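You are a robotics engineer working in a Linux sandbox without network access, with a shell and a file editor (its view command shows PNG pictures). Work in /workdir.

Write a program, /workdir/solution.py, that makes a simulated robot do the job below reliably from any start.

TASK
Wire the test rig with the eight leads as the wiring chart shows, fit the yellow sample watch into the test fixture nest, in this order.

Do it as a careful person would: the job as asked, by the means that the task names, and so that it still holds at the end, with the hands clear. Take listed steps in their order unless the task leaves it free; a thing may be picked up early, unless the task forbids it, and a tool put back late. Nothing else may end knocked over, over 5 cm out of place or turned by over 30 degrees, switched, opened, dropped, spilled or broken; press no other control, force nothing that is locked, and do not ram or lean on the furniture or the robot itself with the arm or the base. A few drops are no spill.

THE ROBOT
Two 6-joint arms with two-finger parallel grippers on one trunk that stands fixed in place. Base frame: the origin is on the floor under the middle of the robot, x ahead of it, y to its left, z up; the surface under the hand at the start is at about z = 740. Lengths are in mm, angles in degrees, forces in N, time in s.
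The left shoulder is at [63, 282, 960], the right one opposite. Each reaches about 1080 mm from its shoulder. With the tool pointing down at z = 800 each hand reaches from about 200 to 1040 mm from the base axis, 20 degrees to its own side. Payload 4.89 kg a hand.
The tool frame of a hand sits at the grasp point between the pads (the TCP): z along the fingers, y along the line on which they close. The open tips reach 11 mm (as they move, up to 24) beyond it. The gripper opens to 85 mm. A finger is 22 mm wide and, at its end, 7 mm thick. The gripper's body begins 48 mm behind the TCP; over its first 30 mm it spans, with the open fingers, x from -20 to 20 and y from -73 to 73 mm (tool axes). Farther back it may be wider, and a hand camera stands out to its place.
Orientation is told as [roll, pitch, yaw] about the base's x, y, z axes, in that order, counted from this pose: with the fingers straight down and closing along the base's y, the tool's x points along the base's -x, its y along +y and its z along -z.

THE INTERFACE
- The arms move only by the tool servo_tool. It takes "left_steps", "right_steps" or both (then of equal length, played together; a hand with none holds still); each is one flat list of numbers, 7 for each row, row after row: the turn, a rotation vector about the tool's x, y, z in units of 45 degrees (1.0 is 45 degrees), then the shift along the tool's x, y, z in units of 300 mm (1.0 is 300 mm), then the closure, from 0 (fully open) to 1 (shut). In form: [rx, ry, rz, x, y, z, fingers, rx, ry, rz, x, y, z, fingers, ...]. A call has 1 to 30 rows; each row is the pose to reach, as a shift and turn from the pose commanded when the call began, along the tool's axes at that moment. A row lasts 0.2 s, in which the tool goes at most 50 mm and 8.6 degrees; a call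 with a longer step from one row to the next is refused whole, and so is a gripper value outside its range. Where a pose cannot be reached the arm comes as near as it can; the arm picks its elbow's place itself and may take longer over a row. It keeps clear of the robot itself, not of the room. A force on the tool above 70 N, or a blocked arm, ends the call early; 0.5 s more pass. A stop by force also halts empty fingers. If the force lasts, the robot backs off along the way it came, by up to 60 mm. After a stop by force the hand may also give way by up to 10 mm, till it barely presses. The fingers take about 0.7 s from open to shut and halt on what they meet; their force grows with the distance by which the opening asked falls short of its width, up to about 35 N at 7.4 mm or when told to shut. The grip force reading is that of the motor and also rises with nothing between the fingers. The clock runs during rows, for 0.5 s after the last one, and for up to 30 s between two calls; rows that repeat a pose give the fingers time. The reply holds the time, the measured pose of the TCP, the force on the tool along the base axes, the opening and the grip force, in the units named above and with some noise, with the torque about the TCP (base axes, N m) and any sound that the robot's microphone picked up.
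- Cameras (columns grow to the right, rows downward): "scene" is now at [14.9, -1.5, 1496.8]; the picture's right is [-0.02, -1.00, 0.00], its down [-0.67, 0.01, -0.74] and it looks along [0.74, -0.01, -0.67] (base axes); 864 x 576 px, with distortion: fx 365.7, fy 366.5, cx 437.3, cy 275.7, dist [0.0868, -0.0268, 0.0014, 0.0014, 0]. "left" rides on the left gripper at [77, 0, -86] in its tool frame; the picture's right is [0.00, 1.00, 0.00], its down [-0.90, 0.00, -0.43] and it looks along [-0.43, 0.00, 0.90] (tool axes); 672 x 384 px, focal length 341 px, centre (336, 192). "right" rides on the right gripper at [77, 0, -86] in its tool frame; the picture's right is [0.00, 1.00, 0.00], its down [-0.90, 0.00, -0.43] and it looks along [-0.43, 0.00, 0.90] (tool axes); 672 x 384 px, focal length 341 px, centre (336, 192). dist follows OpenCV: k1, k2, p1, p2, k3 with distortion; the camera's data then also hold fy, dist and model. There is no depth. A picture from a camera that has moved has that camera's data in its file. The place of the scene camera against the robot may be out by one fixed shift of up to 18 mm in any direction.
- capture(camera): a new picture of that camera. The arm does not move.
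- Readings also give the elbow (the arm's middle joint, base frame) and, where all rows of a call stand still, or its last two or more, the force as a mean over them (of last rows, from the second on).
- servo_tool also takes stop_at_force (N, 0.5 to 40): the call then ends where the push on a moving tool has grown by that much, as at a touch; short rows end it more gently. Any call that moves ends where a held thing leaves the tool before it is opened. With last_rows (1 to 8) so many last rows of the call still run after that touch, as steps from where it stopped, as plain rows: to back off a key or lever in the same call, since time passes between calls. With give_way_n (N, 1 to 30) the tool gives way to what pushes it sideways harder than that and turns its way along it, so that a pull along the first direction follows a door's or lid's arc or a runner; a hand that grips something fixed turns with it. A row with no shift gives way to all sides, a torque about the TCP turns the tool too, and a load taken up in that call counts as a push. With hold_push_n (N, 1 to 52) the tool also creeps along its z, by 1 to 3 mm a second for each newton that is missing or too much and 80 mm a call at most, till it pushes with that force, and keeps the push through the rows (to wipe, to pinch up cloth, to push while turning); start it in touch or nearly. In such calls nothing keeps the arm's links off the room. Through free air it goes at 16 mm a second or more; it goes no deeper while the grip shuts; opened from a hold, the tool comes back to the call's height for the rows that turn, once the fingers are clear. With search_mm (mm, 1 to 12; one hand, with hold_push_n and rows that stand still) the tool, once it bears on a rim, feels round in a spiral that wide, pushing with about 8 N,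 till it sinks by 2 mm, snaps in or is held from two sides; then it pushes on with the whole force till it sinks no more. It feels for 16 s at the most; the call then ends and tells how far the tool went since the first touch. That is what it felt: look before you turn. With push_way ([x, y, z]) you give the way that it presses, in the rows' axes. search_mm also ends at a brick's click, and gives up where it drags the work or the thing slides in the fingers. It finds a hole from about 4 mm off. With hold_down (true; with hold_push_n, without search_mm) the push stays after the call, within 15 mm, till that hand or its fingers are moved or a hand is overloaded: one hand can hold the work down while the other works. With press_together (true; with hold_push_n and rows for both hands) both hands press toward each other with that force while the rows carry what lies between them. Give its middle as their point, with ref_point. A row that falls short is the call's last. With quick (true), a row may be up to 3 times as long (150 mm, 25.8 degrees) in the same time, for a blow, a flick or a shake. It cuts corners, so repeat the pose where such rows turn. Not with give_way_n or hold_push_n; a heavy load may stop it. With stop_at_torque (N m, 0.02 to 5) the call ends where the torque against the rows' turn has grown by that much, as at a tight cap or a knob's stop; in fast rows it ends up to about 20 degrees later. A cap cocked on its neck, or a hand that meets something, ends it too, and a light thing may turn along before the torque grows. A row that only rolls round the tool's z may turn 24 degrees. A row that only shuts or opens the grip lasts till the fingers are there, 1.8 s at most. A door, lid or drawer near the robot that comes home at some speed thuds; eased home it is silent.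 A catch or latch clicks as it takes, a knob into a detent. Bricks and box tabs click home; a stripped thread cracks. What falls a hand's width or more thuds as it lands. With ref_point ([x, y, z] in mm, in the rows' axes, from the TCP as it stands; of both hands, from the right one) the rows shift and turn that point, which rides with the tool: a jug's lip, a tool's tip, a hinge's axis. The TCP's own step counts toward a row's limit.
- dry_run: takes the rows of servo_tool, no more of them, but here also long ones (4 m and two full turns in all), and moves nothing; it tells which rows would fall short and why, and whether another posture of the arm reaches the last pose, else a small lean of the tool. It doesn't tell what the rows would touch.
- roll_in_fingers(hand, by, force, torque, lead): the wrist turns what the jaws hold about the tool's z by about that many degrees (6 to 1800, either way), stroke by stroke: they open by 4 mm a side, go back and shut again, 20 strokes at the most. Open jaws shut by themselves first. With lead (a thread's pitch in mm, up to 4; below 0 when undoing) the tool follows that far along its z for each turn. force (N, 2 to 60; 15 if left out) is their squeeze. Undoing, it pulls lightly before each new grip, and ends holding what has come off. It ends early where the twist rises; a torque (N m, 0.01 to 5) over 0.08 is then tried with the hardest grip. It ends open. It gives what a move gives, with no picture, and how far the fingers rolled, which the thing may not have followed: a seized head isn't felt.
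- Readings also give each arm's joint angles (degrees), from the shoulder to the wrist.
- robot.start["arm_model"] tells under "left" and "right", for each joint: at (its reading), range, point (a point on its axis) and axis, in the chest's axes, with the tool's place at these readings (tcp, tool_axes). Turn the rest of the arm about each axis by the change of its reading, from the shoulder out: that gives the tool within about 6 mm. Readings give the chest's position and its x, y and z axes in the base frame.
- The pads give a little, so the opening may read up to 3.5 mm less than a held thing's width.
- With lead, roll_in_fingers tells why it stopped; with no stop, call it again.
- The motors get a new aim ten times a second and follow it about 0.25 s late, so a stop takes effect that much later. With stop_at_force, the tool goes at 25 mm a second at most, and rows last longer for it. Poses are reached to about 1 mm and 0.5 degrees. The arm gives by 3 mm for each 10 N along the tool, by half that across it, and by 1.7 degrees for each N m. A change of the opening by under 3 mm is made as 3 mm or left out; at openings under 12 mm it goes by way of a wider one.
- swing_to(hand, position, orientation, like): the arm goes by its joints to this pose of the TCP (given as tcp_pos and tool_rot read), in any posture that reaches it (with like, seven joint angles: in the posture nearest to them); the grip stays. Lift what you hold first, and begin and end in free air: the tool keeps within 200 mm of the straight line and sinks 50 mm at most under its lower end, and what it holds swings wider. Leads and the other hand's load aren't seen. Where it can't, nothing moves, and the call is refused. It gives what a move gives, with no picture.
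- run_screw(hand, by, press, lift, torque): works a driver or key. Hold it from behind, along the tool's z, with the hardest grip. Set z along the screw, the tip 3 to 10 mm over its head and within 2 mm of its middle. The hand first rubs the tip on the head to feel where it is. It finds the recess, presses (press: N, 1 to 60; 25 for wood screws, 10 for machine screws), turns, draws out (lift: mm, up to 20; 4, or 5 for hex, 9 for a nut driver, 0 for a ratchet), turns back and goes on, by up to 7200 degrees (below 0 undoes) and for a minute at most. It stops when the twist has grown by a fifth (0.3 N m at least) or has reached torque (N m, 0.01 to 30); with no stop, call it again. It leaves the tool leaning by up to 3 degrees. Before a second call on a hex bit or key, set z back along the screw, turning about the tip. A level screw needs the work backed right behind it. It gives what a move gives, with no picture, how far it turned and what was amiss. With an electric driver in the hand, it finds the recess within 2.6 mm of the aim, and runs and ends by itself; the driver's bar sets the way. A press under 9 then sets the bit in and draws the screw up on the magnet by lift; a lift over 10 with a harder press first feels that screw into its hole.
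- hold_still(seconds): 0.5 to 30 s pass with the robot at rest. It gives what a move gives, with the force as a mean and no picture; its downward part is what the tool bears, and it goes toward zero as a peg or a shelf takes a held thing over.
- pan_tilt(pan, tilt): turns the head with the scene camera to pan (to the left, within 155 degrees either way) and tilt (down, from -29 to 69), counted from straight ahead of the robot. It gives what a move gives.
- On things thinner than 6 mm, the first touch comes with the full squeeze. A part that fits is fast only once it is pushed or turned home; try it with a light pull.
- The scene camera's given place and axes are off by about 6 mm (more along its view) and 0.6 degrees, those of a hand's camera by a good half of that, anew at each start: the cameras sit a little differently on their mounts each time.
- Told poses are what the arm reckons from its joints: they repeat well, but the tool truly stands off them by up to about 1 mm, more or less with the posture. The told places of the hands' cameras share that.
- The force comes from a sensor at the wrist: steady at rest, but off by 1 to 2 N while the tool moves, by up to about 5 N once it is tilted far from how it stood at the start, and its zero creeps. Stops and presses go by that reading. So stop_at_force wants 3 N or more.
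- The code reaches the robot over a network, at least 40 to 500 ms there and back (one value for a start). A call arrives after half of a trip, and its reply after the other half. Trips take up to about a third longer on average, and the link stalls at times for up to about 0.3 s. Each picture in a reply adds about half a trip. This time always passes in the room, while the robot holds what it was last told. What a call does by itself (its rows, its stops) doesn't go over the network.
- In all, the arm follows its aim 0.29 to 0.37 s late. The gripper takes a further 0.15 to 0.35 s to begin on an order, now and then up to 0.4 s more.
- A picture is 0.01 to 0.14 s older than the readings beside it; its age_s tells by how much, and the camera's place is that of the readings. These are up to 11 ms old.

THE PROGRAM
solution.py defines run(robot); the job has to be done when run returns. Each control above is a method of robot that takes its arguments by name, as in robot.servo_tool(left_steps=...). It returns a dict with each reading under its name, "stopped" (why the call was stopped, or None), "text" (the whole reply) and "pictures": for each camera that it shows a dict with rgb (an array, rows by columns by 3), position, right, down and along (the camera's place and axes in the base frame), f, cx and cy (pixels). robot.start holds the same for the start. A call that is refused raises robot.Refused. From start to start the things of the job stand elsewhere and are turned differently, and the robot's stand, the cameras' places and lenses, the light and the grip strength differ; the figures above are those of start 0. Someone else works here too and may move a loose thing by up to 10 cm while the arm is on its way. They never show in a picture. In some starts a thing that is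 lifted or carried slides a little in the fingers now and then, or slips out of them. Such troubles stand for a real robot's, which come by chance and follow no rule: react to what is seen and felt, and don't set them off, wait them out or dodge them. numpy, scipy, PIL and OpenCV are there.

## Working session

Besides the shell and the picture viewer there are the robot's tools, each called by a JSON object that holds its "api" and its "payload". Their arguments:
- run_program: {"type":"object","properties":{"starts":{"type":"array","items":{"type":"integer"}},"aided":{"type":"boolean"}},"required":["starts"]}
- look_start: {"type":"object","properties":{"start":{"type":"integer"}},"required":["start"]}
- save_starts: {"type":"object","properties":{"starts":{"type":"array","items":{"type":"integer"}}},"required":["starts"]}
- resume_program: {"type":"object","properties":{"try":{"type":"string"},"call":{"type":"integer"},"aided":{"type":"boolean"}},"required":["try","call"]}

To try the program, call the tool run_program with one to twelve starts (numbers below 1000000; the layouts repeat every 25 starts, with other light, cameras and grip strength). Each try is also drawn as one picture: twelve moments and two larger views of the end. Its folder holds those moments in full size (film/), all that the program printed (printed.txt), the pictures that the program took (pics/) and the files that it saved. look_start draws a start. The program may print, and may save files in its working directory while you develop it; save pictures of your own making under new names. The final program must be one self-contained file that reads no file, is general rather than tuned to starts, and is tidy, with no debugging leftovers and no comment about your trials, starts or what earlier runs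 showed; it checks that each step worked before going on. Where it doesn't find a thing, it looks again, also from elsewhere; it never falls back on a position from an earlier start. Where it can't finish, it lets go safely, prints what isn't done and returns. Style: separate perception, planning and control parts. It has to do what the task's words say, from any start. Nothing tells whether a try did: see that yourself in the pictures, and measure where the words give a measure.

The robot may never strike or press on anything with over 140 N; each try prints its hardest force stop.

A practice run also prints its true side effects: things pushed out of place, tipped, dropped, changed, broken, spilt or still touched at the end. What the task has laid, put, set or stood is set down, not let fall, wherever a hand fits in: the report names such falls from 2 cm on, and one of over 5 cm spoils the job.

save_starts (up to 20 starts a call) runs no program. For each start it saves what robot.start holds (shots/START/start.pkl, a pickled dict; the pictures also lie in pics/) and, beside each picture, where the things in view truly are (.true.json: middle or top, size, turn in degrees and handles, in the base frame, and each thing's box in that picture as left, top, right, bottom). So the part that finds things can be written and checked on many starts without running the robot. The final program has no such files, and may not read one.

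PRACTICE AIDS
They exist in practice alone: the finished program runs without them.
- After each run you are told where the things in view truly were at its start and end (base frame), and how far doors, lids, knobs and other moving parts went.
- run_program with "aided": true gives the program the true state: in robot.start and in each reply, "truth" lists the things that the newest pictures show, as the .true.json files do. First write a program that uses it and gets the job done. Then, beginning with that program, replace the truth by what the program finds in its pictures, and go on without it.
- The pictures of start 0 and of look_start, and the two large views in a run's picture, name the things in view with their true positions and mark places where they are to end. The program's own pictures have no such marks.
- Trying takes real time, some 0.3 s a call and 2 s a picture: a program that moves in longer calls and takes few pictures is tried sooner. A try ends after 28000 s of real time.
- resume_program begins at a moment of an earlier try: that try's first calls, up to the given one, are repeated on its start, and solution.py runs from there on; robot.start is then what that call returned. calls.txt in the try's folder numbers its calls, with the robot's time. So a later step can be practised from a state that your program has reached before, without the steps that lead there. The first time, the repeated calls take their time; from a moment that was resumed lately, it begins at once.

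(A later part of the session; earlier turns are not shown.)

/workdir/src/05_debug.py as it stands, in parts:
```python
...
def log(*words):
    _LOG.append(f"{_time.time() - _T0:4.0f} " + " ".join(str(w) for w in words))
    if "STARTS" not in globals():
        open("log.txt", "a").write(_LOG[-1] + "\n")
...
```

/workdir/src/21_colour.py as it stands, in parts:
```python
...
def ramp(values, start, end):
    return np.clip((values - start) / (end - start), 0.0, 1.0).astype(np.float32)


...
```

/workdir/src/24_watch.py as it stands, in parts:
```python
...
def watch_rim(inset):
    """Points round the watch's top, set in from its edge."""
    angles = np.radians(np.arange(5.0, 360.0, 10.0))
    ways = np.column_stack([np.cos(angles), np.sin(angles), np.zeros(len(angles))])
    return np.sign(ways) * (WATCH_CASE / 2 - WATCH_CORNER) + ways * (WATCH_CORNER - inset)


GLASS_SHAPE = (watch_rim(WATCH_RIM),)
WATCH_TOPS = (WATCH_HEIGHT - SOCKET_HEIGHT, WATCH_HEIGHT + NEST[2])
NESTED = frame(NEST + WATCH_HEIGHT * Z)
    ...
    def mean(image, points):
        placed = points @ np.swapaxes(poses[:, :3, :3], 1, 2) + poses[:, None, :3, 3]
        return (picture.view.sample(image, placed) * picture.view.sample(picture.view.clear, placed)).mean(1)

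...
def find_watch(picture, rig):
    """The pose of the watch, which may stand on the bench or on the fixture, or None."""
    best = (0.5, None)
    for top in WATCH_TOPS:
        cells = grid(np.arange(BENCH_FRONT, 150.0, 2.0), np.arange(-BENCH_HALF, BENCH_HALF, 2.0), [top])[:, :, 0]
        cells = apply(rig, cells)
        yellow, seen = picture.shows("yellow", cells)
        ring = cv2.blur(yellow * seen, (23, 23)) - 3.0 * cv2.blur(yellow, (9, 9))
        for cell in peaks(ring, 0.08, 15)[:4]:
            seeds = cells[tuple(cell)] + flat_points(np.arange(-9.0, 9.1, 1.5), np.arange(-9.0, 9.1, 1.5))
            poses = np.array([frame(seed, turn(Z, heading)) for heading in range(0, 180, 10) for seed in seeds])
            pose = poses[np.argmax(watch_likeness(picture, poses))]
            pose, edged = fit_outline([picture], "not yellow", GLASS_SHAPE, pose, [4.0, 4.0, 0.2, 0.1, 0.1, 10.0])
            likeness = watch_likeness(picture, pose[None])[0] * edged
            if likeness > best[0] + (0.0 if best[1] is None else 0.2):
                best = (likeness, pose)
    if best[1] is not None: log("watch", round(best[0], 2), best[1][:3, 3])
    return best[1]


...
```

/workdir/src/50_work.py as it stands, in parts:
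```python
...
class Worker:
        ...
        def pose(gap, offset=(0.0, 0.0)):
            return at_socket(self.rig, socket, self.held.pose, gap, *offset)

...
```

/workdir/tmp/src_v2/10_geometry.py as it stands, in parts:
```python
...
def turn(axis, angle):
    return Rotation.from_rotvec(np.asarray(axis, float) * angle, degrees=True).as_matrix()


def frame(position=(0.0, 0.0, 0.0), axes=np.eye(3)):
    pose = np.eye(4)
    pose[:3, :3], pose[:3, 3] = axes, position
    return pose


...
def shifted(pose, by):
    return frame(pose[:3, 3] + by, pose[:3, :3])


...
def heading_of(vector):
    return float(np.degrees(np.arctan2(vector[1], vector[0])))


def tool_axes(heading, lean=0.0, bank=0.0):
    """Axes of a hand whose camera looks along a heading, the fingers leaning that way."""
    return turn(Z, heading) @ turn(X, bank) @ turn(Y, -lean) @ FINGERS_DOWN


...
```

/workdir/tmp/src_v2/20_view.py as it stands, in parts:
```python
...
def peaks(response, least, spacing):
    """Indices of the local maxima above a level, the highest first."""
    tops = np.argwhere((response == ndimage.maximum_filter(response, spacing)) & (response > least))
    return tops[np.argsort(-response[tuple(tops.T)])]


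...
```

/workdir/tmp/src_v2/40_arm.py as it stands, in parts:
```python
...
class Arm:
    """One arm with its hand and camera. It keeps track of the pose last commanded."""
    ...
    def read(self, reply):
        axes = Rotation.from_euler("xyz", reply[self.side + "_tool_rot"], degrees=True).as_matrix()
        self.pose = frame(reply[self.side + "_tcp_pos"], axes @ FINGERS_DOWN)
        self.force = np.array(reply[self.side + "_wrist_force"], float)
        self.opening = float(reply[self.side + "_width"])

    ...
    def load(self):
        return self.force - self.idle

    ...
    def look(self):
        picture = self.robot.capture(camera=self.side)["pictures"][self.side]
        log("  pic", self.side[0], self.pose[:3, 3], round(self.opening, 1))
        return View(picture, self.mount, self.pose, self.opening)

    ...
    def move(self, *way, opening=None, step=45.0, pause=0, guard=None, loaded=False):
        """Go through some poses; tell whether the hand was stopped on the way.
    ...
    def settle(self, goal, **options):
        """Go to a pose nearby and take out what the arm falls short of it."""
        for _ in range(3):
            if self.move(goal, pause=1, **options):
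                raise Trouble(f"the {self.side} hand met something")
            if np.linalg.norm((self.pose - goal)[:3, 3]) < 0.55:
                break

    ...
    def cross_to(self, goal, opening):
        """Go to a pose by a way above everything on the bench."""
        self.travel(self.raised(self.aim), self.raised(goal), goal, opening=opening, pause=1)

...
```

```bash
cd /workdir && python3 - <<'E'
p='src/24_watch.py'; s=open(p).read()
s=s.replace("""        ring = cv2.blur(yellow * seen, (23, 23)) - 3.0 * cv2.blur(yellow, (9, 9))
        for cell in peaks(ring, 0.08, 15)[:4]:""","""        near = ndimage.maximum_filter(yellow * seen, 4)
        ring = np.mean([np.roll(near, step, (0, 1)) for step in RIM_STEPS], 0) - 2.0 * cv2.blur(yellow, (9, 9))
        for cell in peaks(cv2.blur(ring, (3, 3)), 0.45, 15)[:3]:""")
s=s.replace("""WATCH_TOPS =""","""RIM_STEPS = [tuple(step) for step in np.round(watch_rim(0.0)[::3, :2] * 0.45).astype(int)]
WATCH_TOPS =""")
s=s.replace("""RIM_STEPS = [tuple(step) for step in np.round(watch_rim(0.0)[::3, :2] * 0.45).astype(int)]
""","""RIM_STEPS = [(round(8.5 * np.cos(angle)), round(8.5 * np.sin(angle))) for angle in np.radians(range(0, 360, 30))]
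""")
open(p,'w').write(s)
E
(python3 dev/t_watch.py 26 27 28 29 30 > tmp/a.txt &  python3 dev/t_watch.py 31 32 34 35 36 > tmp/b.txt; wait); cat tmp/a.txt tmp/b.txt | sed 's/np.float32//g; s/array//g'
```

```text
26 (([-29.3, 458.2,  -1.1]), -4) | new [(0.99), (0.99), 1.0] (([-29.2, 458.2,  -1.8]), -4.1)
26 (([34. ,  0.5, 69. ]), 0) | new [(0.8), (0.96), 0.97] (([33.8,  0.5, 68.5]), 0.4)
    [(23, 0.75, -29, 458, -2), (24, 0.67, -29, 458, -2), (34, 0.69, -29, 459, -2), (48, 0.65, -29, 459, -2), (60, 0.76, -29, 459, -2), (95, 0.72, -29, 458, -2)]
27 (([-121.6,  429. ,   -1.5]), 141) | new [(0.99), (0.99), 1.0] (([-121.8,  428.8,   -1.5]), 141.5)
27 (([32.2, -0.3, 69.1]), 0) | new [(0.91), (0.94), 0.99] (([32.2, -0.3, 68.7]), 0.5)
    [(22, 0.99, -121, 429, -2), (23, 0.99, -122, 429, -2), (24, 0.98, -122, 429, -2), (34, 0.77, -122, 429, -2), (47, 0.87, -122, 429, -2), (81, 1.0, -122, 429, -2)]
28 (([-66. , 541. ,  -0.4]), 139) | new [(0.98), (0.96), 1.0] (([-66.3, 540.8,  -0.4]), 139.1)
28 (([33.7, -1.4, 69.7]), 0) | new [(0.84), (0.92), 0.98] (([33.6, -1.3, 69.2]), 0.1)
    [(22, 0.75, -67, 542, -2), (24, 0.96, -66, 541, -2), (101, 0.75, -67, 542, -2), (121, 0.78, -66, 542, -2), (146, 0.96, -65, 541, -2)]
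29 (([-217.2,  465.1,   -1.7]), 14) | new [(0.98), (0.99), 1.0] (([-217.3,  465.1,   -1.9]), 14.3)
29 (([32.8, -0.1, 69. ]), 0) | new [(0.93), (0.93), 1.0] (([32.8, -0.1, 68.5]), 0.0)
    [(22, 0.94, -217, 466, -2), (23, 0.99, -217, 465, -2), (24, 0.95, -218, 465, -2), (77, 0.95, -218, 465, -2), (138, 0.95, -218, 465, -2), (159, 0.95, -218, 465, -2), (167, 0.95, -218, 465, -2)]
30 (([-94.1, 504.1,  -0.6]), 96) | new [(0.98), (0.99), 1.0] (([-94.3, 504.1,  -0.9]), 95.6)
30 (([33.4,  0.7, 68.8]), 0) | new [(0.86), (0.97), 0.98] (([33.4,  0.8, 68.2]), 0.5)
    [(22, 0.9, -94, 504, -2), (24, 0.97, -94, 504, -2), (30, 0.97, -94, 504, -2), (68, 0.9, -94, 504, -2), (76, 0.91, -94, 504, -2)]
31 (([-93.5, 532.6,  -1.8]), 92) | new [(0.97), (1.0), 1.0] (([-93.7, 532.6,  -2.1]), 91.1)
31 (([33.9, -0. , 68.5]), 0) | new [(0.95), (0.95), 1.0] (([33.8,  0. , 68. ]), 0.4)
    [(22, 0.92, -93, 532, -2), (24, 0.94, -94, 532, -2), (30, 0.94, -94, 533, -2), (65, 0.92, -94, 533, -2), (149, 0.85, -93, 533, -2), (157, 0.91, -93, 532, -2)]
32 (([-72.2, 451.8,  -0.7]), 8) | new [(0.98), (0.92), 1.0] (([-72.2, 451.8,  -1.1]), 8.2)
32 (([32.4,  0.7, 68.9]), 0) | new [(0.81), (0.9), 0.96] (([32.4,  0.7, 68.3]), 0.4)
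    [(22, 0.86, -73, 452, -2), (23, 0.95, -72, 452, -2), (24, 0.97, -72, 452, -2), (63, 0.96, -73, 452, -2), (136, 0.96, -72, 452, -2)]
34 (([-61.6, 444.8,  -0.3]), 82) | new [(0.98), (0.97), 1.0] (([-61.6, 444.8,  -0.8]), 81.8)
34 (([34. ,  0.7, 69.1]), 0) | new [(0.88), (0.97), 1.0] (([33.9,  0.7, 68.5]), 0.3)
    [(22, 0.57, -61, 445, -2), (23, 0.94, -62, 445, -2), (24, 0.91, -61, 445, -2), (30, 0.92, -61, 445, -2), (146, 0.94, -61, 445, -2)]
35  | new [(0.98), (0.88), 1.0] (([-122.3,  410.9,   -1.9]), 115.2)
    [(22, 0.87, -122, 411, -2), (23, 0.91, -123, 411, -2), (24, 0.94, -123, 411, -2), (33, 0.93, -123, 411, -2), (45, 0.89, -122, 411, -2), (58, 0.9, -123, 411, -2), (67, 0.95, -123, 411, -2), (167, 0.94, -123, 411, -2), (173, 0.95, -123, 411, -2), (187, 0.9, -122, 411, -2), (197, 0.92, -123, 411, -2), (211, 0.91, -123, 411, -2), (221, 0.95, -123, 411, -2), (235, 0.92, -122, 411, -2), (245, 0.96, -123, 411, -2), (259, 0.91, -122, 411, -2)]
36 (([-64.2, 460.3,  -1.5]), 35) | new [(0.99), (0.96), 1.0] (([-64.1, 460.4,  -2.1]), 34.9)
36 (([33.6,  0.5, 67.8]), 1) | new [(0.88), (0.92), 0.98] (([33.6,  0.6, 67.1]), 0.7)
    [(22, 0.87, -64, 460, -2), (23, 0.95, -65, 460, -2), (24, 0.94, -65, 461, -2), (65, 0.96, -65, 460, -2), (74, 0.87, -64, 461, -2), (80, 0.96, -64, 460, -2), (88, 0.97, -64, 460, -2), (114, 0.97, -65, 461, -2), (145, 0.87, -64, 460, -2), (153, 0.89, -64, 460, -2), (190, 0.97, -65, 461, -2)]
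```

```bash
cd /workdir && grep -n -E "PLUG|held|poke|push|heard|PRESS|grasp" runs/014_start33/log.txt | cut -c1-190 | sed -n 1,140p
```

```text
29:  97 PLUG black [770.3  79.1 746.5] 162 -> fixture bat- left 2.2
32: 105  grasp Grasp(twist=-8.0, lean=4.0, along=-3.0, opening=24.0, shallow=False, direct=True, cost=0.52) False []
42: 204  held [-3.1 -0.  18.8] slip [-0.2  0.3 -0.1] [-0.   0.4  0.7] 0.8
44: 219  poke (0.0, 0.0) depth 4.4 load [-5.6  0.3  0.5] off [-0.3  0.2]
45: 222    heard: snap
46: 222  push 5.0 gap -0.2 load [-17.    3.9   2.7] off [-0.2  0.3]
47: 226 PLUG black [715.9 329.2 746.6] 112 -> supply - left 0.2
58: 252 PLUG black [723.7 306.2 746.6] 108 -> supply - left 0.2
61: 259  grasp Grasp(twist=0.0, lean=4.0, along=-3.0, opening=24.0, shallow=False, direct=True, cost=0.2) False []
67: 284  held [-3.3 -0.  19.1] slip [-0.   0.5 -0.1] [0.  0.2 0.7] 0.82
69: 299  poke (0.0, 0.0) depth 4.5 load [-8.3 -0.8  1.4] off [-0.3  0.2]
70: 302    heard: snap
71: 302  push 5.0 gap -0.5 load [-17.2  -0.1   3.4] off [-0.3  0.2]
81: 320 PLUG red [760.1 195.2 746.5] -166 -> supply + left 3.2
84: 327  grasp Grasp(twist=0.0, lean=4.0, along=-3.0, opening=24.0, shallow=False, direct=True, cost=0.2) False []
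91: 426  held [-2.9 -0.  19.6] slip [-0.4  0.2 -0.1] [-0.   0.1  0.1] 0.74
93: 439  poke (0.0, 0.0) depth 2.4 load [-11.7   0.1   2.2] off [-0.3 -0.6]
94: 442    heard: snap
95: 442  push 5.0 gap -0.1 load [-18.    1.7   2.9] off [-0.5  0.7]
96: 448 PLUG red [759.4 203.6 746.5] -110 -> meter in left 0.2
99: 452  grasp Grasp(twist=0.0, lean=4.0, along=-3.0, opening=24.0, shallow=False, direct=True, cost=0.2) False []
105: 482  held [-3.1 -0.  19.7] slip [-0.2  0.4 -0.1] [-0.   0.6  0.1] 0.86
107: 497  poke (0.0, 0.0) depth 4.5 load [-5.9 -0.1  1.3] off [-0.1  0.8]
108: 500    heard: snap
109: 500  push 5.0 gap 0.1 load [-16.3   0.4   3.1] off [-0.   0.8]
120: 516 PLUG yellow [679.8 277.9 746.5] 154 -> fixture chg left 0.4
123: 522  grasp Grasp(twist=0.0, lean=4.0, along=-3.0, opening=24.0, shallow=False, direct=True, cost=0.2) False []
130: 626  held [-2.9 -0.  19.1] slip [ 0.4 -0.  -0. ] [-0.  -0.2  0.2] 0.75
132: 638  poke (0.0, 0.0) depth 3.3 load [-8.9  1.   0.9] off [-0.4 -0.2]
133: 641    heard: snap
134: 641  push 5.0 gap -0.2 load [-15.9   4.3   3.7] off [-0.3 -0. ]
135: 646 PLUG yellow [698.8 301.7 746.6] 114 -> supply 5 V left 0.2
150: 670 PLUG yellow [710.5 262.2 746.5] 69 -> supply 5 V left 0.2
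153: 675  grasp Grasp(twist=0.0, lean=4.0, along=-3.0, opening=24.0, shallow=False, direct=True, cost=0.2) False []
159: 705  held [-3.2  0.  18.9] slip [0.2 0.1 0. ] [ 0.  -0.4  0.3] 0.88
161: 718  poke (0.0, 0.0) depth 4.6 load [-7.4  0.1  1. ] off [-0.3  0.2]
162: 722    heard: snap
163: 722  push 5.0 gap -0.1 load [-16.8   0.6   2.3] off [-0.3  0.4]
177: 739 PLUG orange [694.2 163.2 746.5] 179 -> fixture bat+ left 0.3
180: 746  grasp Grasp(twist=0.0, lean=4.0, along=-3.0, opening=24.0, shallow=False, direct=True, cost=0.2) False []
189: 843  held [-3.  -0.  19.1] slip [ 0.1  0.  -0. ] [-0.   0.1  0.3] 0.79
191: 854  poke (0.0, 0.0) depth 4.2 load [-9.3  0.4  1.9] off [-0.5 -0.4]
192: 857    heard: snap
193: 857  push 5.0 gap -0.2 load [-17.6   1.4   2.7] off [-0.3 -0. ]
194: 863 PLUG orange [694.  350.  746.6] 118 -> meter out left 0.2
197: 866  grasp Grasp(twist=0.0, lean=4.0, along=-3.0, opening=24.0, shallow=False, direct=True, cost=0.2) False []
204: 902  held [-2.9  0.  19. ] slip [0.4 0.4 0. ] [-0.  -0.3  0.1] 0.83
206: 911  poke (0.0, 0.0) depth 5.1 load [-4.2  0.5  0.4] off [-0.2 -0.3]
207: 914    heard: snap
208: 914  push 5.0 gap -0.8 load [-14.7   1.    2.4] off [-0.1 -0.1]
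222: 926 PLUG green [ 782.8 -412.7  747.1] -153 -> None right 0.0
225: 933  grasp Grasp(twist=0.0, lean=0.0, along=-3.0, opening=24.0, shallow=False, direct=False, cost=0.0) False []
240:1050 PLUG green [ 778.3 -445.3  747.1] -103 -> None right 0.1
243:1056  grasp Grasp(twist=0.0, lean=0.0, along=-3.0, opening=24.0, shallow=False, direct=False, cost=0.0) False []
258:1179 PLUG purple [ 777.9 -193.9  747.1] 151 -> fixture spk right 0.4
261:1186  grasp Grasp(twist=0.0, lean=4.0, along=-3.0, opening=24.0, shallow=False, direct=True, cost=0.2) False []
269:1285  held [-2.5  0.  19.3] slip [ 0.1  0.5 -0. ] [ 0.  -0.2  0.1] 0.88
271:1303  poke (0.0, 0.0) depth 4.8 load [-5.1 -0.6  2. ] off [ 0.  -0.2]
272:1307    heard: snap
273:1307  push 5.0 gap -0.1 load [-15.1  -1.9   3.2] off [-0.3  0. ]
274:1314 PLUG purple [ 739.  -429.4  747.1] -106 -> tester in right 0.2
285:1346 PLUG purple [ 752.1 -373.4  747.1] -128 -> tester in right 1.7
288:1354  grasp Grasp(twist=0.0, lean=8.0, along=0.0, opening=24.0, shallow=False, direct=True, cost=0.67) False []
294:1395  held [-0.4  0.  19.6] slip [ 1.   0.8 -0. ] [-0.  -0.1 -0.2] 0.79
296:1411  poke (0.0, 0.0) depth 4.5 load [-6.8 -3.2  1.1] off [-0.9  0.2]
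297:1416    heard: snap
298:1416  push 5.0 gap -0.3 load [-15.8  -4.    3.1] off [-0.9  0. ]
306:1433 PLUG blue [ 676.  -272.1  747.1] 168 -> fixture data right 0.4
309:1440  grasp Grasp(twist=0.0, lean=4.0, along=-3.0, opening=24.0, shallow=False, direct=True, cost=0.2) False []
316:1552  held [-2.9 -0.  18.2] slip [0.4 0.1 0. ] [-0.  -1.   0.2] 0.79
318:1564  poke (0.0, 0.0) depth 0.2 load [-19.7  -2.7   3.4] off [0.6 0.5]
319:1572  poke (0.0, 1.8) depth 0.2 load [-21.   -3.1   2.8] off [0.4 0.2]
320:1579  poke (0.0, -1.8) depth 5.2 load [-6.8 -2.4  1.4] off [ 0.  -0.4]
321:1582  push 5.0 gap 3.5 load [-29.2  -7.4   4.4] off [ 0.1 -0.7]
322:1583  push 8.0 gap 0.7 load [-29.3  -7.9   3.3] off [ 0.2 -1.2]
323:1584  push 11.0 gap -3.3 load [-27.2  -7.9   2.4] off [ 0.1 -1.4]
324:1589 PRESS fixture data
328:1604 PRESS fixture data
332:1623   STOP stopped in row 4 (right hand): the held thing left the tool; the commanded pose is now the [848.4 -14.9 790.7] [ 0.1  0.1 -0.3]
333:1627 PRESS fixture data
337:1643 PLUG blue [ 745.7 -279.4  747.1] -106 -> logger data right 0.2
340:1647  grasp Grasp(twist=0.0, lean=4.0, along=-3.0, opening=24.0, shallow=False, direct=True, cost=0.2) False []
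347:1678  held [-2.9 -0.  19.1] slip [0.4 0.1 0. ] [-0.  -0.5  0. ] 0.79
349:1693  poke (0.0, 0.0) depth 5.0 load [-7.2 -1.3  0.3] off [ 0.1 -0. ]
350:1697    heard: snap
351:1697  push 5.0 gap -0.1 load [-18.2  -2.9   3.1] off [0.  0.3]
361:1711 PLUG white [674.1 -56.5 747.1] -164 -> fixture clk right 0.4
364:1718  grasp Grasp(twist=-4.0, lean=4.0, along=-3.0, opening=24.0, shallow=False, direct=True, cost=0.36) False []
372:1816  held [-3.2  0.  19.4] slip [1.6 0.2 0.1] [-0.  -0.6 -0.2] 0.33
374:1829  poke (0.0, 0.0) depth 0.1 load [-21.8  -3.1   4.4] off [0.6 0.7]
375:1837  poke (0.0, 1.8) depth 0.1 load [-21.8  -3.9   3.1] off [0.1 0.5]
376:1848  poke (0.0, -1.8) depth 4.3 load [-5.3 -0.9 -1.4] off [-0.2 -2.6]
377:1851  push 5.0 gap 5.2 load [-29.8  -3.8   2.2] off [ 0.  -1.7]
378:1853  push 8.0 gap 1.1 load [-27.1  -2.9   2. ] off [ 0.  -1.3]
379:1854  push 11.0 gap -0.6 load [-30.1  -3.7   2.9] off [ 0.  -1.4]
380:1860 PRESS fixture clk
384:1876 PRESS fixture clk
388:1892 PRESS fixture clk
392:1907 PLUG white [ 694.4 -317.7  747.1] -116 -> logger clk right 0.2
407:1926 PLUG white [ 704.7 -301.2  747.1] -92 -> logger clk right 3.4
410:1932  grasp Grasp(twist=0.0, lean=4.0, along=-3.0, opening=24.0, shallow=False, direct=True, cost=0.2) False []
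416:1973  held [-3.9  0.  20. ] slip [-0.2  0.5 -0. ] [ 0.  -0.2 -0.5] 0.41
418:1987  poke (0.0, 0.0) depth 4.5 load [-6.8 -1.   2.3] off [-0.2 -0.3]
419:1991    heard: snap
420:1991  push 5.0 gap 0.1 load [-17.4  -2.3   3.2] off [-0.3  0. ]
434:2004 PLUG green [ 783.2 -402.   747.1] -90 -> tester out right 0.2
437:2008  grasp Grasp(twist=0.0, lean=4.0, along=-3.0, opening=24.0, shallow=False, direct=True, cost=0.2) False []
445:2103  held [-3.3 -0.  19.1] slip [ 1.7 -0.1  0.1] [-0.  -1.1 -0.1] 0.52
447:2115  poke (0.0, 0.0) depth 1.5 load [-18.2   0.6   3. ] off [ 0.1 -0.3]
448:2121  poke (0.0, 1.8) depth 1.4 load [-17.9   1.3   4.3] off [ 0.2 -0.5]
449:2127  poke (0.0, -1.8) depth 1.8 load [-17.6   0.7   3.5] off [ 0.1 -0.5]
450:2130  push 5.0 gap 5.9 load [-32.6  -1.   -5.1] off [ 0.2 -6.6]
451:2132  push 8.0 gap 3.9 load [-33.1  -1.   -6.9] off [ 0.1 -7.5]
452:2134  push 11.0 gap 0.2 load [-32.6  -0.4  -9.3] off [ 0.1 -8.8]
453:2140 PRESS tester out
457:2149 PLUG green [692.  -52.9 747.1] 116 -> fixture mic right 0.2
460:2153  grasp Grasp(twist=0.0, lean=4.0, along=-3.0, opening=24.0, shallow=False, direct=True, cost=0.2) False []
466:2190  held [-2.6 -0.  17.7] slip [-0.1  0.4 -0. ] [-0.  -0.5  0.1] 0.86
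468:2200  poke (0.0, 0.0) depth 3.8 load [-8.1 -1.9  2.8] off [-0.3  0.3]
469:2203  push 5.0 gap 3.7 load [-28.   -3.4   4.3] off [-0.2 -0.3]
470:2204  push 8.0 gap 0.9 load [-28.6  -3.8   2.4] off [-0.1 -0.8]
471:2205  push 11.0 gap -2.0 load [-27.7  -3.6   3.3] off [-0.1 -1.3]
485:2220 PRESS fixture mic
489:2235 PRESS fixture mic
493:2249 PRESS fixture mic
497:2264 PLUG green [ 870.5 -326.2  747.1] -10 -> tester out right 0.4
500:2268  grasp Grasp(twist=0.0, lean=8.0, along=-3.0, opening=24.0, shallow=False, direct=True, cost=0.4) False []
506:2293  held [-3.1  0.  19.7] slip [ 0.2  0.2 -0. ] [-0.  -0.4  0.2] 0.83
508:2302  poke (0.0, 0.0) depth 5.7 load [-3.4 -2.7  0.1] off [-1.4  0.2]
509:2304    heard: snap
510:2304  push 5.0 gap 0.4 load [-17.6  -1.9   3.3] off [-1.3  0.3]
```

```bash
cd /workdir && cat src/22_rig.py src/23_plugs.py
```

```text
# ---------------------------------------------------------------------------
# Perception: the rig
# ---------------------------------------------------------------------------

def socket_place(name):
    return np.array([0.0, SOCKETS[name], 0.0])


def socket_response(grey, step):
    """Likeness to a socket's dark disc all over a front view with cells of that size."""
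    reach = int(11.5 / step)
    span = np.arange(-reach, reach + 1) * step
    disc = np.clip(np.linalg.norm(grid(span, span), axis=-1) - SOCKET_RADIUS + 0.5, 0, 1)
    response = cv2.matchTemplate(grey, disc.astype(np.float32), cv2.TM_CCOEFF_NORMED)
    return np.pad(response, reach, constant_values=-1)


def find_rig(views):
    """The rig's rough frame from the pattern of its sockets, or None."""
    height = BENCH_HEIGHT + SOCKET_HEIGHT
    spots = []
    for view in views:
        grey, found = view.grey(), []
        for distance in np.arange(760.0, 1060.0, 20.0):
            points = grid([distance], view.eye[1] + np.arange(-450.0, 450.0), height + np.arange(-26.0, 27.0))[0]
            response = socket_response(view.sample(grey, points), 1.0)
            response[ndimage.minimum_filter(view.sample(view.clear, points), 15) < 0.5] = 0
            for cell in map(tuple, peaks(response, 0.72, 15)):
                found.append((*view.at_height(view.project(points[cell]), height)[:2], response[cell]))
        spots += found
    if len(spots) < 8:
        return None
    spots = np.array(spots)
    offsets = np.array(list(SOCKETS.values()))
    best = (0.0, None)
    for angle in np.arange(-15.0, 15.1, 1.0):
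        local = spots[:, :2] @ turn(Z, angle)[:2, :2]
        origins = np.unique(np.round((local[:, None] - np.outer(offsets, [0, 1])).reshape(-1, 2) / 4), axis=0) * 4
        votes = np.zeros(len(origins))
        for offset in offsets:
            misses = ((origins[:, None] + [0, offset] - local) ** 2 / [12.0 ** 2, 8.0 ** 2]).sum(-1)
            votes += (np.exp(-misses) * spots[:, 2] ** 3).max(1)
        if votes.max() > best[0]:
            best = (votes.max(), frame(turn(Z, angle) @ [*origins[votes.argmax()], height], turn(Z, angle)))
    return best[1] if best[0] > 3.5 else None


def see_socket(view, rig, name, leeway, likeness=0.82):
    """The pixel of an empty socket's middle near its expected place, or None."""
    step = 0.4
    span = np.arange(-12.0 - leeway, 12.0 + leeway, step)
    points = apply(rig, socket_place(name) + grid([0.0], span, span)[0])
    facing = unit(apply(rig, socket_place(name)) - view.eye) @ rig[:3, 0]
    if facing < 0.3 or view.sample(view.clear, points).mean() < 0.8:
        return None
    response = socket_response(view.sample(view.grey(), points), step)
    cell = fine_peak(np.where(response > -1, response, -1)[28:-28, 28:-28])
    if cell is None or response.max() < likeness:
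        return None
    return view.project(apply(rig, socket_place(name) + [0.0, *(span[28] + cell * step)]))


def calibrate(views, rig):
    """Fit the rig's frame and the camera's mount to the sockets in one hand's views.

    Returns the two frames, or None where too few sockets agree.
    """
    unknown = np.zeros(12)
    spread = np.array([6.0, 6.0, 8.0, 0.7, 0.7, 0.7, 50.0, 50.0, 50.0, 0.3, 0.001, 5.0])
    for leeway in (12.0, 4.0):
        sightings = []
        for view in views:
            view.remount(small_frame(unknown[:6]))
            seen = {name: see_socket(view, rig @ small_frame(unknown[6:]), name, leeway) for name in SOCKETS}
            names = [name for name in seen if seen[name] is not None]
            if names:
                sightings.append((view, np.array([socket_place(n) for n in names]), np.array([seen[n] for n in names])))
        if len(sightings) < 4:
            return None

        def misses(values):
            mount, placed = small_frame(values[:6]), rig @ small_frame(values[6:])
            return np.concatenate([(view.project(apply(placed, places), view.told @ mount) - pixels).ravel()
                                   for view, places, pixels in sightings])

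        unknown = least_squares(lambda values: np.concatenate([misses(values) / 0.4, values / spread]),
                                unknown, loss="soft_l1").x
    if np.sum(np.abs(misses(unknown)) < 1.0) < 36:
        return None
    return rig @ small_frame(unknown[6:]), small_frame(unknown[:6])



# ---------------------------------------------------------------------------
# Perception: plugs
# ---------------------------------------------------------------------------

@dataclass
class Plug:
    colour: str
    pose: np.ndarray
    likeness: float

    @property
    def place(self):
        return self.pose[:3, 3]

    @property
    def heading(self):
        return heading_of(self.pose[:3, 0])


def round_piece(*rings):
    angles = np.radians(np.arange(0.0, 360.0, 10.0))
    return np.concatenate([np.column_stack([np.full(36, x), radius * np.cos(angles), radius * np.sin(angles)])
                           for x, radius in rings])


PLUG_SHAPE = (round_piece((-PLUG_HALF, PLUG_RADIUS), (PLUG_HALF, PLUG_RADIUS)),
              round_piece((-PLUG_HALF, 4.0), (-PLUG_HALF - SLEEVE, 2.6)))
ON_BENCH = np.array([6.0, 6.0, 0.2, 0.01, 0.5, 15.0])
ANYWHERE = np.array([6.0, 6.0, 3.0, 0.01, 8.0, 15.0])
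IN_HAND = np.array([4.0, 1.0, 0.3, 0.01, 1.0, 1.0])
IN_SOCKET = np.array([4.0, 1.5, 0.3, 0.01, 1.0, 3.0])


def flat_points(xs, ys):
    return grid(np.array(xs, float), np.array(ys, float), [0.0]).reshape(-1, 3)


NEARBY = flat_points(np.arange(-9.0, 9.1, 1.0), np.arange(-4.0, 4.1, 1.0))


def bench_cells(rig, height):
    """A grid of 2 mm cells over the bench in front of the rig, at a height above it."""
    cells = grid(np.arange(BENCH_FRONT, -6.0, 2.0), np.arange(-BENCH_HALF, BENCH_HALF, 2.0), [height - SOCKET_HEIGHT])
    return apply(rig, cells[:, :, 0])


def on_map(layer, points):
    """The values of a map of the bench's cells at some points in the rig's frame."""
    cells = np.round((np.asarray(points)[..., :2] - [BENCH_FRONT, -BENCH_HALF]) / 2.0).astype(int)
    return layer[tuple(np.moveaxis(np.clip(cells, 0, np.array(layer.shape) - 1), -1, 0))]


def plug_likeness(picture, colour, poses):
    """How well each pose explains the colour: a filled body, free flanks and a cord at the rear only."""
    def mean(points):
        strength, seen = picture.shows(colour, points @ np.swapaxes(poses[:, :3, :3], 1, 2) + poses[:, None, :3, 3])
        return (strength * seen).sum(1) / np.maximum(seen.sum(1), 1), seen.mean(1)

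    body, in_view = mean(flat_points(np.arange(-12, 13, 4), [-5, -2, 2, 5]))
    flanks = mean(flat_points(np.arange(-12, 13, 4), [-12, 12]))[0]
    ends = mean(flat_points([-23, 23], [-7, 7]))[0]
    rear, rear_in_view = mean(flat_points([-20, -23, -26, -31], [-1.2, 1.2]))
    front, front_in_view = mean(flat_points([23, 26, 31], [-2.5, 2.5]))
    likeness = 0.7 * body - 0.5 * flanks - 0.3 * ends + 0.3 * (rear - front)
    return likeness * (in_view > 0.9) * (np.minimum(rear_in_view, front_in_view) > 0.6)


def find_plugs(picture, rig, colour, around=None, radius=45.0):
    """The plugs of a colour that lie on the bench, in all the picture or round a place."""
    cells = bench_cells(rig, PLUG_RADIUS)
    strength, seen = picture.shows(colour, cells)
    thick = cv2.blur(strength * seen, (5, 5)) > 0.62
    if around is not None:
        thick &= np.linalg.norm(cells[..., :2] - around[:2], axis=-1) < radius
    thick &= cv2.blur(strength * seen, (17, 17)) < 0.72
    seeds = cells[thick]
    seeds = seeds[::len(seeds) // 1300 + 1]
    if not len(seeds):
        return []
    poses = np.repeat([frame(axes=turn(Z, heading)) for heading in range(0, 360, 15)], len(seeds), axis=0)
    poses[:, :3, 3] = np.tile(seeds, (24, 1))
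    scores = plug_likeness(picture, colour, poses)
    plugs = []
    for _ in range(6):
        best = np.argmax(scores)
        if scores[best] < 0.5:
            break
        scores[np.linalg.norm(poses[:, :3, 3] - poses[best, :3, 3], axis=1) < 11.0] = 0.0
        tries = []
        for start in (poses[best], poses[best] @ frame(axes=turn(Z, 180))):
            start = search_outline(picture, colour, PLUG_SHAPE, start, NEARBY, (-12, -6, 0, 6, 12))[0]
            pose, edged = fit_outline([picture], colour, PLUG_SHAPE, start, ON_BENCH)
            tries.append(Plug(colour, pose, (edged + plug_likeness(picture, colour, pose[None])[0]) / 2))
        plugs.append(max(tries, key=lambda plug: plug.likeness))
        found = apply(inverse(plugs[-1].pose), poses[:, :3, 3])
        scores[(np.abs(found[:, 0]) < 22.0) & (np.abs(found[:, 1]) < 9.0)] = 0.0
    return distinct([plug for plug in plugs if plug.likeness > 0.66])


def distinct(plugs):
    """The likeliest of all sightings of each plug."""
    kept = []
    for plug in sorted(plugs, key=lambda plug: -plug.likeness):
        if all(other.colour != plug.colour or np.linalg.norm(other.place - plug.place) > 12.5 for other in kept):
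            kept.append(plug)
    return kept


def refit_plug(pictures, plug):
    """The plug's pose, height and pitch included, from pictures out of two directions; None if it has gone."""
    pose, edged = fit_outline(pictures, plug.colour, PLUG_SHAPE, plug.pose, ANYWHERE, (4.0, 3.0, 2.0))
    last = search_outline(pictures[-1], plug.colour, PLUG_SHAPE, pose, NEARBY, (0,))[0]
    if edged < 0.6 or np.linalg.norm((last - pose)[:3, 3]) > 2.5:
        return None
    pitch = np.degrees(np.arcsin(pose[2, 0]))
    return Plug(plug.colour, frame(pose[:3, 3], turn(Z, heading_of(pose[:3, 0])) @ turn(Y, -pitch)), edged)


def held_plug(picture, colour, grip):
    """The pose of a held plug in the tool frame as a picture shows it, and how well it shows."""
    tool = picture.view.tool
    shifts = flat_points(np.arange(-12.0, 12.1, 0.5), [-1.0, -0.5, 0.0, 0.5, 1.0])
    pose = search_outline(picture, colour, PLUG_SHAPE, tool @ grip, shifts, (0,), masked=False)[0]
    pose, edged = fit_outline([picture], colour, PLUG_SHAPE, pose, IN_HAND, masked=False)
    return inverse(tool) @ pose, edged


def seating(pictures, rig, colour, socket):
    """How far a plug of that colour stands out from its place in a socket; None where there is none."""
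    home = rig @ frame(socket_place(socket) - PLUG_HALF * X)
    shifts = flat_points(np.arange(-PIN[colour], 2.1, 1.0), np.arange(-2.0, 2.1, 1.0))
    sightings = []
    for picture in pictures:
        if abs((inverse(rig) @ picture.view.camera)[1, 3] - SOCKETS[socket]) < 140.0:
            pose = search_outline(picture, colour, PLUG_SHAPE, home, shifts, (0,))[0]
            pose, edged = fit_outline([picture], colour, PLUG_SHAPE, pose, IN_SOCKET)
            strength, seen = picture.shows(colour, apply(pose, flat_points(np.arange(-12, 9, 4), [-3, 0, 3])))
            if seen.all():
                sightings.append((edged * strength.mean(), -(inverse(home) @ pose)[0, 3]))
    likeness, gap = max(sightings, default=(0.0, 0.0))
    log("seating", socket, round(likeness, 2), round(gap, 1))
    return gap if likeness > 0.35 else None


class Clutter:
    """What lies round a plug, in maps of 1 mm cells in its frame."""

    SPAN = np.arange(-45.0, 46.0)

    def __init__(self, picture, plug):
        view, flat = picture.view, frame(plug.place, turn(Z, plug.heading))
        pin = round_piece((PLUG_HALF, 3.0), (PLUG_HALF + PIN[plug.colour], 3.0))
        own = np.zeros(view.rgb.shape[:2], np.uint8)
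        for piece in (*PLUG_SHAPE, pin):
            cv2.fillConvexPoly(own, cv2.convexHull(np.round(view.project(apply(plug.pose, piece))).astype(np.int32)), 1)
        away = cv2.distanceTransform(1 - own, cv2.DIST_L2, 3) / picture.scale
        paints = {colour: picture.paint(colour) for colour in CHART}
        paints["black"] = paints["black"] * ramp(picture.darkness, 0.6, 0.9)
        beside = np.max([paint * (away > (4.5 if colour == "black" else 1.5)) for colour, paint in paints.items()], 0)
        foreign = np.max([paint for colour, paint in paints.items() if colour != plug.colour], 0)
        cells = grid(self.SPAN, self.SPAN, [0.0])[:, :, 0]
        self.cords = view.sample((beside * view.clear).astype(np.float32), apply(flat, cells - 3.0 * Z)) > 0.5
        disc = cv2.getStructuringElement(cv2.MORPH_ELLIPSE, (9, 9))
        self.bodies = cv2.morphologyEx(self.cords.astype(np.uint8), cv2.MORPH_OPEN, disc) > 0
        above = view.sample(foreign, apply(flat, cells + PLUG_RADIUS * Z))[:, np.abs(self.SPAN) <= 4.0] > 0.5
        alike = view.sample(paints[plug.colour] * (away > 1.5), apply(flat, cells + 4.0 * Z)) > 0.5
        flanks = [ndimage.binary_dilation(alike[:, np.abs(self.SPAN - side * 10.0) <= 1.0].any(1), iterations=5)
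                  for side in (-1, 1)]
        on_body = np.abs(self.SPAN) < PLUG_HALF - 1.0
        self.under_own_cord = plug.colour != "black" and bool(np.any(flanks[0] & flanks[1] & on_body))
        self.crossings = self.SPAN[((above.sum(1) >= 4) | (flanks[0] & flanks[1] & self.under_own_cord)) & on_body]

    def area(self, layer, along, inner, outer):
        """The covered area in the two strips that the fingers take up beside the plug's axis."""
        across = (np.abs(self.SPAN) >= inner) & (np.abs(self.SPAN) <= outer)
        return int(layer[np.abs(self.SPAN - along) <= FINGER_HALF + 1.0][:, across].sum())
```

```bash
cd /workdir && sed -n 306,322p runs/014_start33/log.txt | cut -c1-170; grep -n "capture" runs/014_start33/calls.txt | awk 'NR>=108 && NR<=125' | cut -c1-150; python3 -c "
import json,glob
f=sorted(glob.glob('shots/1/pics/*left.true.json'))[0]; print(open(f).read()[:900])"; cat dev/build.sh; cat dev/x_few.py
```

```text
1433 PLUG blue [ 676.  -272.1  747.1] 168 -> fixture data right 0.4
1440   pic r [ 631.9 -262.7  823.1] 44.8
1440  seen [ 675.2 -272.1  747.1] 168 0.95 moved [-0.7  0.  -0. ]
1440  grasp Grasp(twist=0.0, lean=4.0, along=-3.0, opening=24.0, shallow=False, direct=True, cost=0.2) False []
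1442   pic r [ 679.2 -272.7  805.6] 23.6
1442  fit [ 0.2 -0.1  0.8] height 0.8 pitch -6.6 0.95
1445  down False tips 1.6 [ 0.  -0.1 -0.2]
1446  width 14.0 [0. 0. 0.]
1499  tail to [ 745.7 -279.4  747.1] -106 0.18
1552   pic r [831.8 -14.6 818.5] 14.0
1552  held [-2.9 -0.  18.2] slip [0.4 0.1 0. ] [-0.  -1.   0.2] 0.79
1558   pic r [855.9 -14.6 787.5] 14.0
1564  poke (0.0, 0.0) depth 0.2 load [-19.7  -2.7   3.4] off [0.6 0.5]
1572  poke (0.0, 1.8) depth 0.2 load [-21.   -3.1   2.8] off [0.4 0.2]
1579  poke (0.0, -1.8) depth 5.2 load [-6.8 -2.4  1.4] off [ 0.  -0.4]
1582  push 5.0 gap 3.5 load [-29.2  -7.4   4.4] off [ 0.1 -0.7]
1583  push 8.0 gap 0.7 load [-29.3  -7.9   3.3] off [ 0.2 -1.2]
379:379 968.2 s capture
388:388 987.4 s capture
390:390 989.9 s capture
398:398 1004.5 s capture
400:400 1006.7 s capture
402:402 1009.0 s capture
404:404 1018.8 s capture
406:406 1020.5 s capture
414:414 1073.2 s capture
416:416 1075.7 s capture
460:460 1158.9 s capture
462:462 1160.6 s capture
471:471 1180.1 s capture
473:473 1182.5 s capture
483:483 1199.5 s capture
485:485 1201.7 s capture
487:487 1203.9 s capture
490:490 1214.2 s capture
{"time_s": 0.0, "things": [{"name": "red lead", "centre": [769.0, 302.0, 743.0], "corners": [[696.0, 331.0, 747.0], [677.0, 292.0, 747.0], [832.0, 283.0, 742.0], [836.0, 318.0, 742.0]], "top_z": 747.0, "box": [220, 100, 273, 222]}, {"name": "red plug", "centre": [677.0, 341.0, 747.0], "size": [14.0, 14.0, 48.0], "yaw": -115.0, "tilt": 90, "foot_top_z": [740.0, 754.0], "box": [259, 77, 279, 117]}, {"name": "red plug", "centre": [658.0, 301.0, 747.0], "size": [14.0, 14.0, 48.0], "yaw": -115.0, "tilt": 90, "foot_top_z": [740.0, 754.0], "box": [222, 59, 242, 101]}, {"name": "black lead", "centre": [844.0, 143.0, 743.0], "corners": [[873.0, 191.0, 742.0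], [766.0, 173.0, 747.0], [839.0, 90.0, 742.0], [894.0, 111.0, 742.0]], "top_z": 747.0, "box": [92, 171, 177, 256]}, {"name": "black plug", "centre": [745.0, 169.0, 747.0], "size": [14.0, 14.0, 48.0], "yaw": -79.0, "tilt": 90, "foot_top_z": [74
#!/bin/bash
# usage: build.sh [extra files]  -> solution.py
cd /workdir; cat src/[0-9]*.py "$@" > solution.py; python3 -m py_compile solution.py && rm -rf __pycache__

OBSERVE = True
Job.STEPS = 6
```

```bash
cd /workdir && cat > dev/pitch.py <<'E'
import sys,glob,re
rows=[]
for d in sorted(glob.glob(f'/workdir/runs/{sys.argv[1]}_start*')):
    cur=None;n=0
    for l in open(d+'/log.txt'):
        t=l.split(None,1)[1].strip()
        if t.startswith('pic'): n+=1
        if t.startswith('PLUG'): cur=dict(run=d[-2:],n=n,col=t.split()[1],pokes=[],push=[],first=False); rows.append(cur)
        if cur is None: continue
        if t.startswith('fit'): w=t.split(); cur['h']=float(w[w.index('height')+1]); cur['p']=float(w[w.index('pitch')+1]); cur['lk']=float(w[-1])
        if t.startswith('tail to'): cur['first']=True
        if t.startswith('held'): cur['held']=t[5:]; cur['nh']=n
        if t.startswith('poke'): cur['pokes'].append(t[5:].split(' load')[0].replace(' depth',''))
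        if t.startswith('push'): cur['push'].append(t.split()[3])
        if t.startswith('down'): cur['down']=t.split()[1][0]+t.split()[3]
if __name__=='__main__':
  for r in rows:
    if r['pokes'] and (len(r['pokes'])>1 or len(r['push'])>1 or abs(r['p'])>3 or r['h']>1.8): print(r['run'],r['n'],r['col'],'1st' if r['first'] else '2nd','h',r['h'],'p',r['p'],r['lk'],r['down'],'|',r['held'].split('slip')[1],'|',r['pokes'],r['push'])
  import numpy as np
  p=np.array([r['p'] for r in rows if 'p' in r]); print(len(p),np.percentile(p,[1,5,25,50,75,95,99]))
  for c in ('red','black','yellow','orange','blue','white','green','purple'):
    print(c,np.round(np.percentile([r['p'] for r in rows if 'p' in r and r['col']==c],[5,25,50,75,95]),1))
E
python3 dev/pitch.py 014
```

```text
25 48 white 1st h -1.9 p 3.6 0.89 T-0.1 |  [ 0.1 -0.2  0. ] [ 0.  -0.5 -0.2] 0.4 | ['(0.0, 0.0) 5.6'] ['-1.2']
25 81 orange 1st h 2.7 p -17.5 0.89 T12.1 |  [ 0.2 -0.   0. ] [ 0.  -0.4  0.1] 0.81 | ['(0.0, 0.0) 4.0'] ['-0.1']
25 97 orange 1st h 2.4 p -17.4 0.88 T8.5 |  [ 0.2 -0.4  0. ] [ 0.  -0.9  0.2] 0.79 | ['(0.0, 0.0) 4.6'] ['0.1']
26 52 yellow 2nd h 1.5 p -7.0 0.92 F2.5 |  [0.7 0.5 0. ] [-0.   0.   0.3] 0.77 | ['(0.0, 0.0) 4.7'] ['0.2']
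26 115 white 2nd h 1.5 p -7.2 0.89 F2.5 |  [-0.5  0.6 -0.1] [ 0.   0.2 -0.3] 0.48 | ['(0.0, 0.0) 4.7'] ['-0.1']
26 123 blue 1st h 1.2 p 3.1 0.77 T-0.3 |  [ 3.5  0.3 -0.1] [-0.   0.7  0.2] 0.68 | ['(0.0, 0.0) 5.0'] ['1.6', '-1.7']
27 131 blue 1st h 1.0 p -8.9 0.95 F1.8 |  [0.5 0.3 0. ] [-0.  -0.2  0.1] 0.83 | ['(0.0, 0.0) 5.7'] ['2.7', '-1.5']
28 71 white 1st h -0.4 p 3.1 0.9 T0.4 |  [-0.3 -0.3  0. ] [-0.  -0.5 -0.1] 0.4 | ['(0.0, 0.0) 5.2'] ['-1.0']
29 107 white 1st h -1.1 p 4.6 0.89 F0.4 |  [0.9 0.1 0. ] [-0.  -0.5 -0. ] 0.43 | ['(0.0, 0.0) 5.2'] ['0.4', '-1.4']
30 126 blue 1st h -0.2 p 0.3 0.92 T3.5 |  [ 7.6 -0.1  0. ] [-0.  -0.   0.4] 0.56 | ['(0.0, 0.0) 6.5'] ['4.1', '2.5', '-0.9']
30 136 blue 1st h 0.7 p -6.2 0.96 F1.4 |  [ 0.7 -0.1  0. ] [-0.  -0.6  0. ] 0.87 | ['(0.0, 0.0) 5.4'] ['-0.7']Traceback (most recent call last):
  File "/workdir/dev/pitch.py", line 18, in <module>
    if r['pokes'] and (len(r['pokes'])>1 or len(r['push'])>1 or abs(r['p'])>3 or r['h']>1.8): print(r['run'],r['n'],r['col'],'1st' if r['first'] else '2nd','h',r['h'],'p',r['p'],r['lk'],r['down'],'|',r['held'].split('slip')[1],'|',r['pokes'],r['push'])
                                                                    ~^^^^^
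KeyError: 'p'
```

```bash
cd /workdir && sed -i "s/cur=dict(run=d\[-2:\],/cur=dict(p=0,h=0,lk=0,down='',run=d[-2:],/; s/if t.startswith('PLUG')/if t.startswith(('PLUG','REWORK'))/" dev/pitch.py && python3 dev/pitch.py 014 | tail -n +12
```

```text
31 133 green 2nd h 0.6 p 0.7 0.95 T0.3 |  [1.  0.8 0. ] [-0.  -0.5  0. ] 0.6 | ['(0.0, 0.0) 4.7'] ['1.8', '-0.6']
32 46 black 2nd h -1.0 p 3.4 0.95 T-0.3 |  [-0.5  0.9 -0. ] [-0.  -0.   1.1] 0.8 | ['(0.0, 0.0) 4.0'] ['-0.2']
33 113 blue 1st h 0.8 p -6.6 0.95 F1.6 |  [0.4 0.1 0. ] [-0.  -1.   0.2] 0.79 | ['(0.0, 0.0) 0.2', '(0.0, 1.8) 0.2', '(0.0, -1.8) 5.2'] ['3.5', '0.7', '-3.3']
33 124 white 1st h -0.3 p 0.8 0.92 T0.1 |  [1.6 0.2 0.1] [-0.  -0.6 -0.2] 0.33 | ['(0.0, 0.0) 0.1', '(0.0, 1.8) 0.1', '(0.0, -1.8) 4.3'] ['5.2', '1.1', '-0.6']
33 142 green 1st h 1.2 p 3.9 0.95 T-0.3 |  [ 1.7 -0.1  0.1] [-0.  -1.1 -0.1] 0.52 | ['(0.0, 0.0) 1.5', '(0.0, 1.8) 1.4', '(0.0, -1.8) 1.8'] ['5.9', '3.9', '0.2']
33 146 green 2nd h 2.2 p -4.2 0.9 F2.9 |  [-0.1  0.4 -0. ] [-0.  -0.5  0.1] 0.86 | ['(0.0, 0.0) 3.8'] ['3.7', '0.9', '-2.0']
34 52 white 2nd h 0.5 p -2.4 0.86 T-0.4 |  [ 0.5  0.5 -0.1] [ 0.   0.4 -0.6] 0.52 | ['(0.0, 0.0) 5.2'] ['2.0', '-2.4']
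35 39 black 2nd h -1.4 p 2.3 0.97 T-0.6 |  [ 0.1 -0.1 -0. ] [ 0.  -0.3  0.2] 0.85 | ['(0.0, 0.0) 4.0'] ['0.6', '-1.0']
35 118 blue 2nd h 2.8 p -13.7 0.92 F3.4 |  [-0.5  0.1  0. ] [ 0.  -0.6 -0.8] 0.87 | ['(0.0, 0.0) 4.6'] ['3.2', '-0.9']
35 142 green 1st h -0.4 p 2.4 0.91 F0.1 |  [-0.1  0.  -0. ] [-0.  -0.4 -0.2] 0.82 | ['(0.0, 0.0) 4.7'] ['1.5', '-0.5']
36 34 green 2nd h -0.6 p 0.1 0.95 T0.3 |  [-0.1  0.6 -0.1] [-0.  -0.1  0.2] 0.7 | ['(0.0, 0.0) -0.7', '(0.0, 1.8) 5.5'] ['0.7']
36 159 white 2nd h 2.0 p -6.3 0.96 F3.0 |  [ 0.1  0.6 -0. ] [ 0.  -0.1 -0.4] 0.43 | ['(0.0, 0.0) 4.4'] ['0.3']
281 [-12.82  -3.    -0.1    0.     0.9    2.3    3.44]
red [-1.8 -0.   0.   1.2  1.8]
black [-1.4  0.   0.7  1.4  2.3]
yellow [-1.9 -0.2  0.2  0.8  1.4]
orange [-7.  -0.8 -0.1  0.   0.7]
blue [-9.1 -0.7  0.   1.   2. ]
white [-4.5  0.   0.4  1.7  3.4]
green [-1.6  0.   0.5  1.   2. ]
purple [-1.6 -0.1  0.   0.7  1.7]
```

```bash
cd /workdir && sed -n 452,475p runs/014_start33/calls.txt | cut -c1-120; grep -c pic runs/014_start33/log.txt; python3 - <<'E'
import subprocess
L=open('/workdir/runs/014_start33/log.txt').read().splitlines()
n=0
for i,l in enumerate(L):
    if l.split()[1]=='pic':
        n+=1
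        if 316<=i<=320: print(n,l)
C=[l for l in open('/workdir/runs/014_start33/calls.txt') if 'capture' in l]
print(C[114:119])
E
ls runs/014_start33/pics | sed -n 116,123p
```

```text
452 1141.6 s servo_tool
453 1143.8 s servo_tool
454 1145.1 s servo_tool
455 1146.4 s servo_tool
456 1147.8 s servo_tool
457 1149.1 s servo_tool
458 1153.1 s servo_tool
459 1158.8 s servo_tool
460 1158.9 s capture
461 1160.5 s servo_tool
462 1160.6 s capture
463 1161.8 s servo_tool
464 1162.9 s servo_tool
465 1163.9 s servo_tool
466 1167.0 s servo_tool
467 1167.9 s servo_tool
468 1169.2 s servo_tool
469 1170.6 s servo_tool
470 1180.0 s servo_tool
471 1180.1 s capture
472 1182.5 s servo_tool
473 1182.5 s capture
474 1183.9 s servo_tool
475 1185.0 s servo_tool
172
117 1558   pic r [855.9 -14.6 787.5] 14.0
['406 1020.5 s capture\n', '414 1073.2 s capture\n', '416 1075.7 s capture\n', '460 1158.9 s capture\n', '462 1160.6 s capture\n']
206_left.png
218_left.json
218_left.png
220_left.json
220_left.png
228_left.json
228_left.png
233_left.json
```

```bash
cd /workdir && python3 - <<'E'
import numpy as np
r=np.load('runs/014_start33/right_cal.npy'); l=np.load('runs/014_start33/left_cal.npy')
open('dev/x_stall.py','w').write(f'''

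def run(robot):
    rig = np.array({r[0].tolist()}); rigl = np.array({l[0].tolist()})
    arm, left = Arm(robot, "right"), Arm(robot, "left")
    arm.asked = 0.0
    def truth(tag):
        t = robot.capture(camera="right").get("truth")
        t = t["things"] if isinstance(t, dict) else t
        for x in t:
            if x["name"] == "blue plug" and x["centre"][0] > 830: print(tag, x["centre"], x["yaw"], x["tilt"], x.get("foot_top_z"), "tcp", arm.pose[:3,3], arm.load)
    P0 = arm.pose.copy()
    print("socket", rig[:3,3], heading_of(rig[:3,0]))
    truth("start")
    for y in (150,):
        left.cross_to(rigl @ frame([-70.0, y, 40.0], tool_axes(-80.0, 55.0)), 85.0)
        left.look()
    def at(gap, dy=0.0, dz=0.0, pitch=0.0):
        tip = P0[:3,3] + rig[:3,0] * 31 - 19.0 * Z
        R = frame(tip) @ frame(axes=turn(rig[:3,1], pitch)) @ frame(-tip)
        return shifted(R @ P0, rig[:3,:3] @ [26.0 - gap, dy, dz])
    def gap(): return 26.0 - (arm.pose - P0)[:3,3] @ rig[:3,0]
    arm.settle(at(17.5, 0, -1.8), step=6.0)
    truth("before"); left.look()
    for g in (7.5, 3.0, 0.0, -2.0, -4.0):
        arm.move(at(g, 0, -1.8), step=2.5, pause=1, loaded=True)
        print(g, round(gap(), 1), arm.load, arm.heard); truth("  ")
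    left.look()
''')
E
./dev/build.sh dev/x_stall.py
```

```text
(no output)
```

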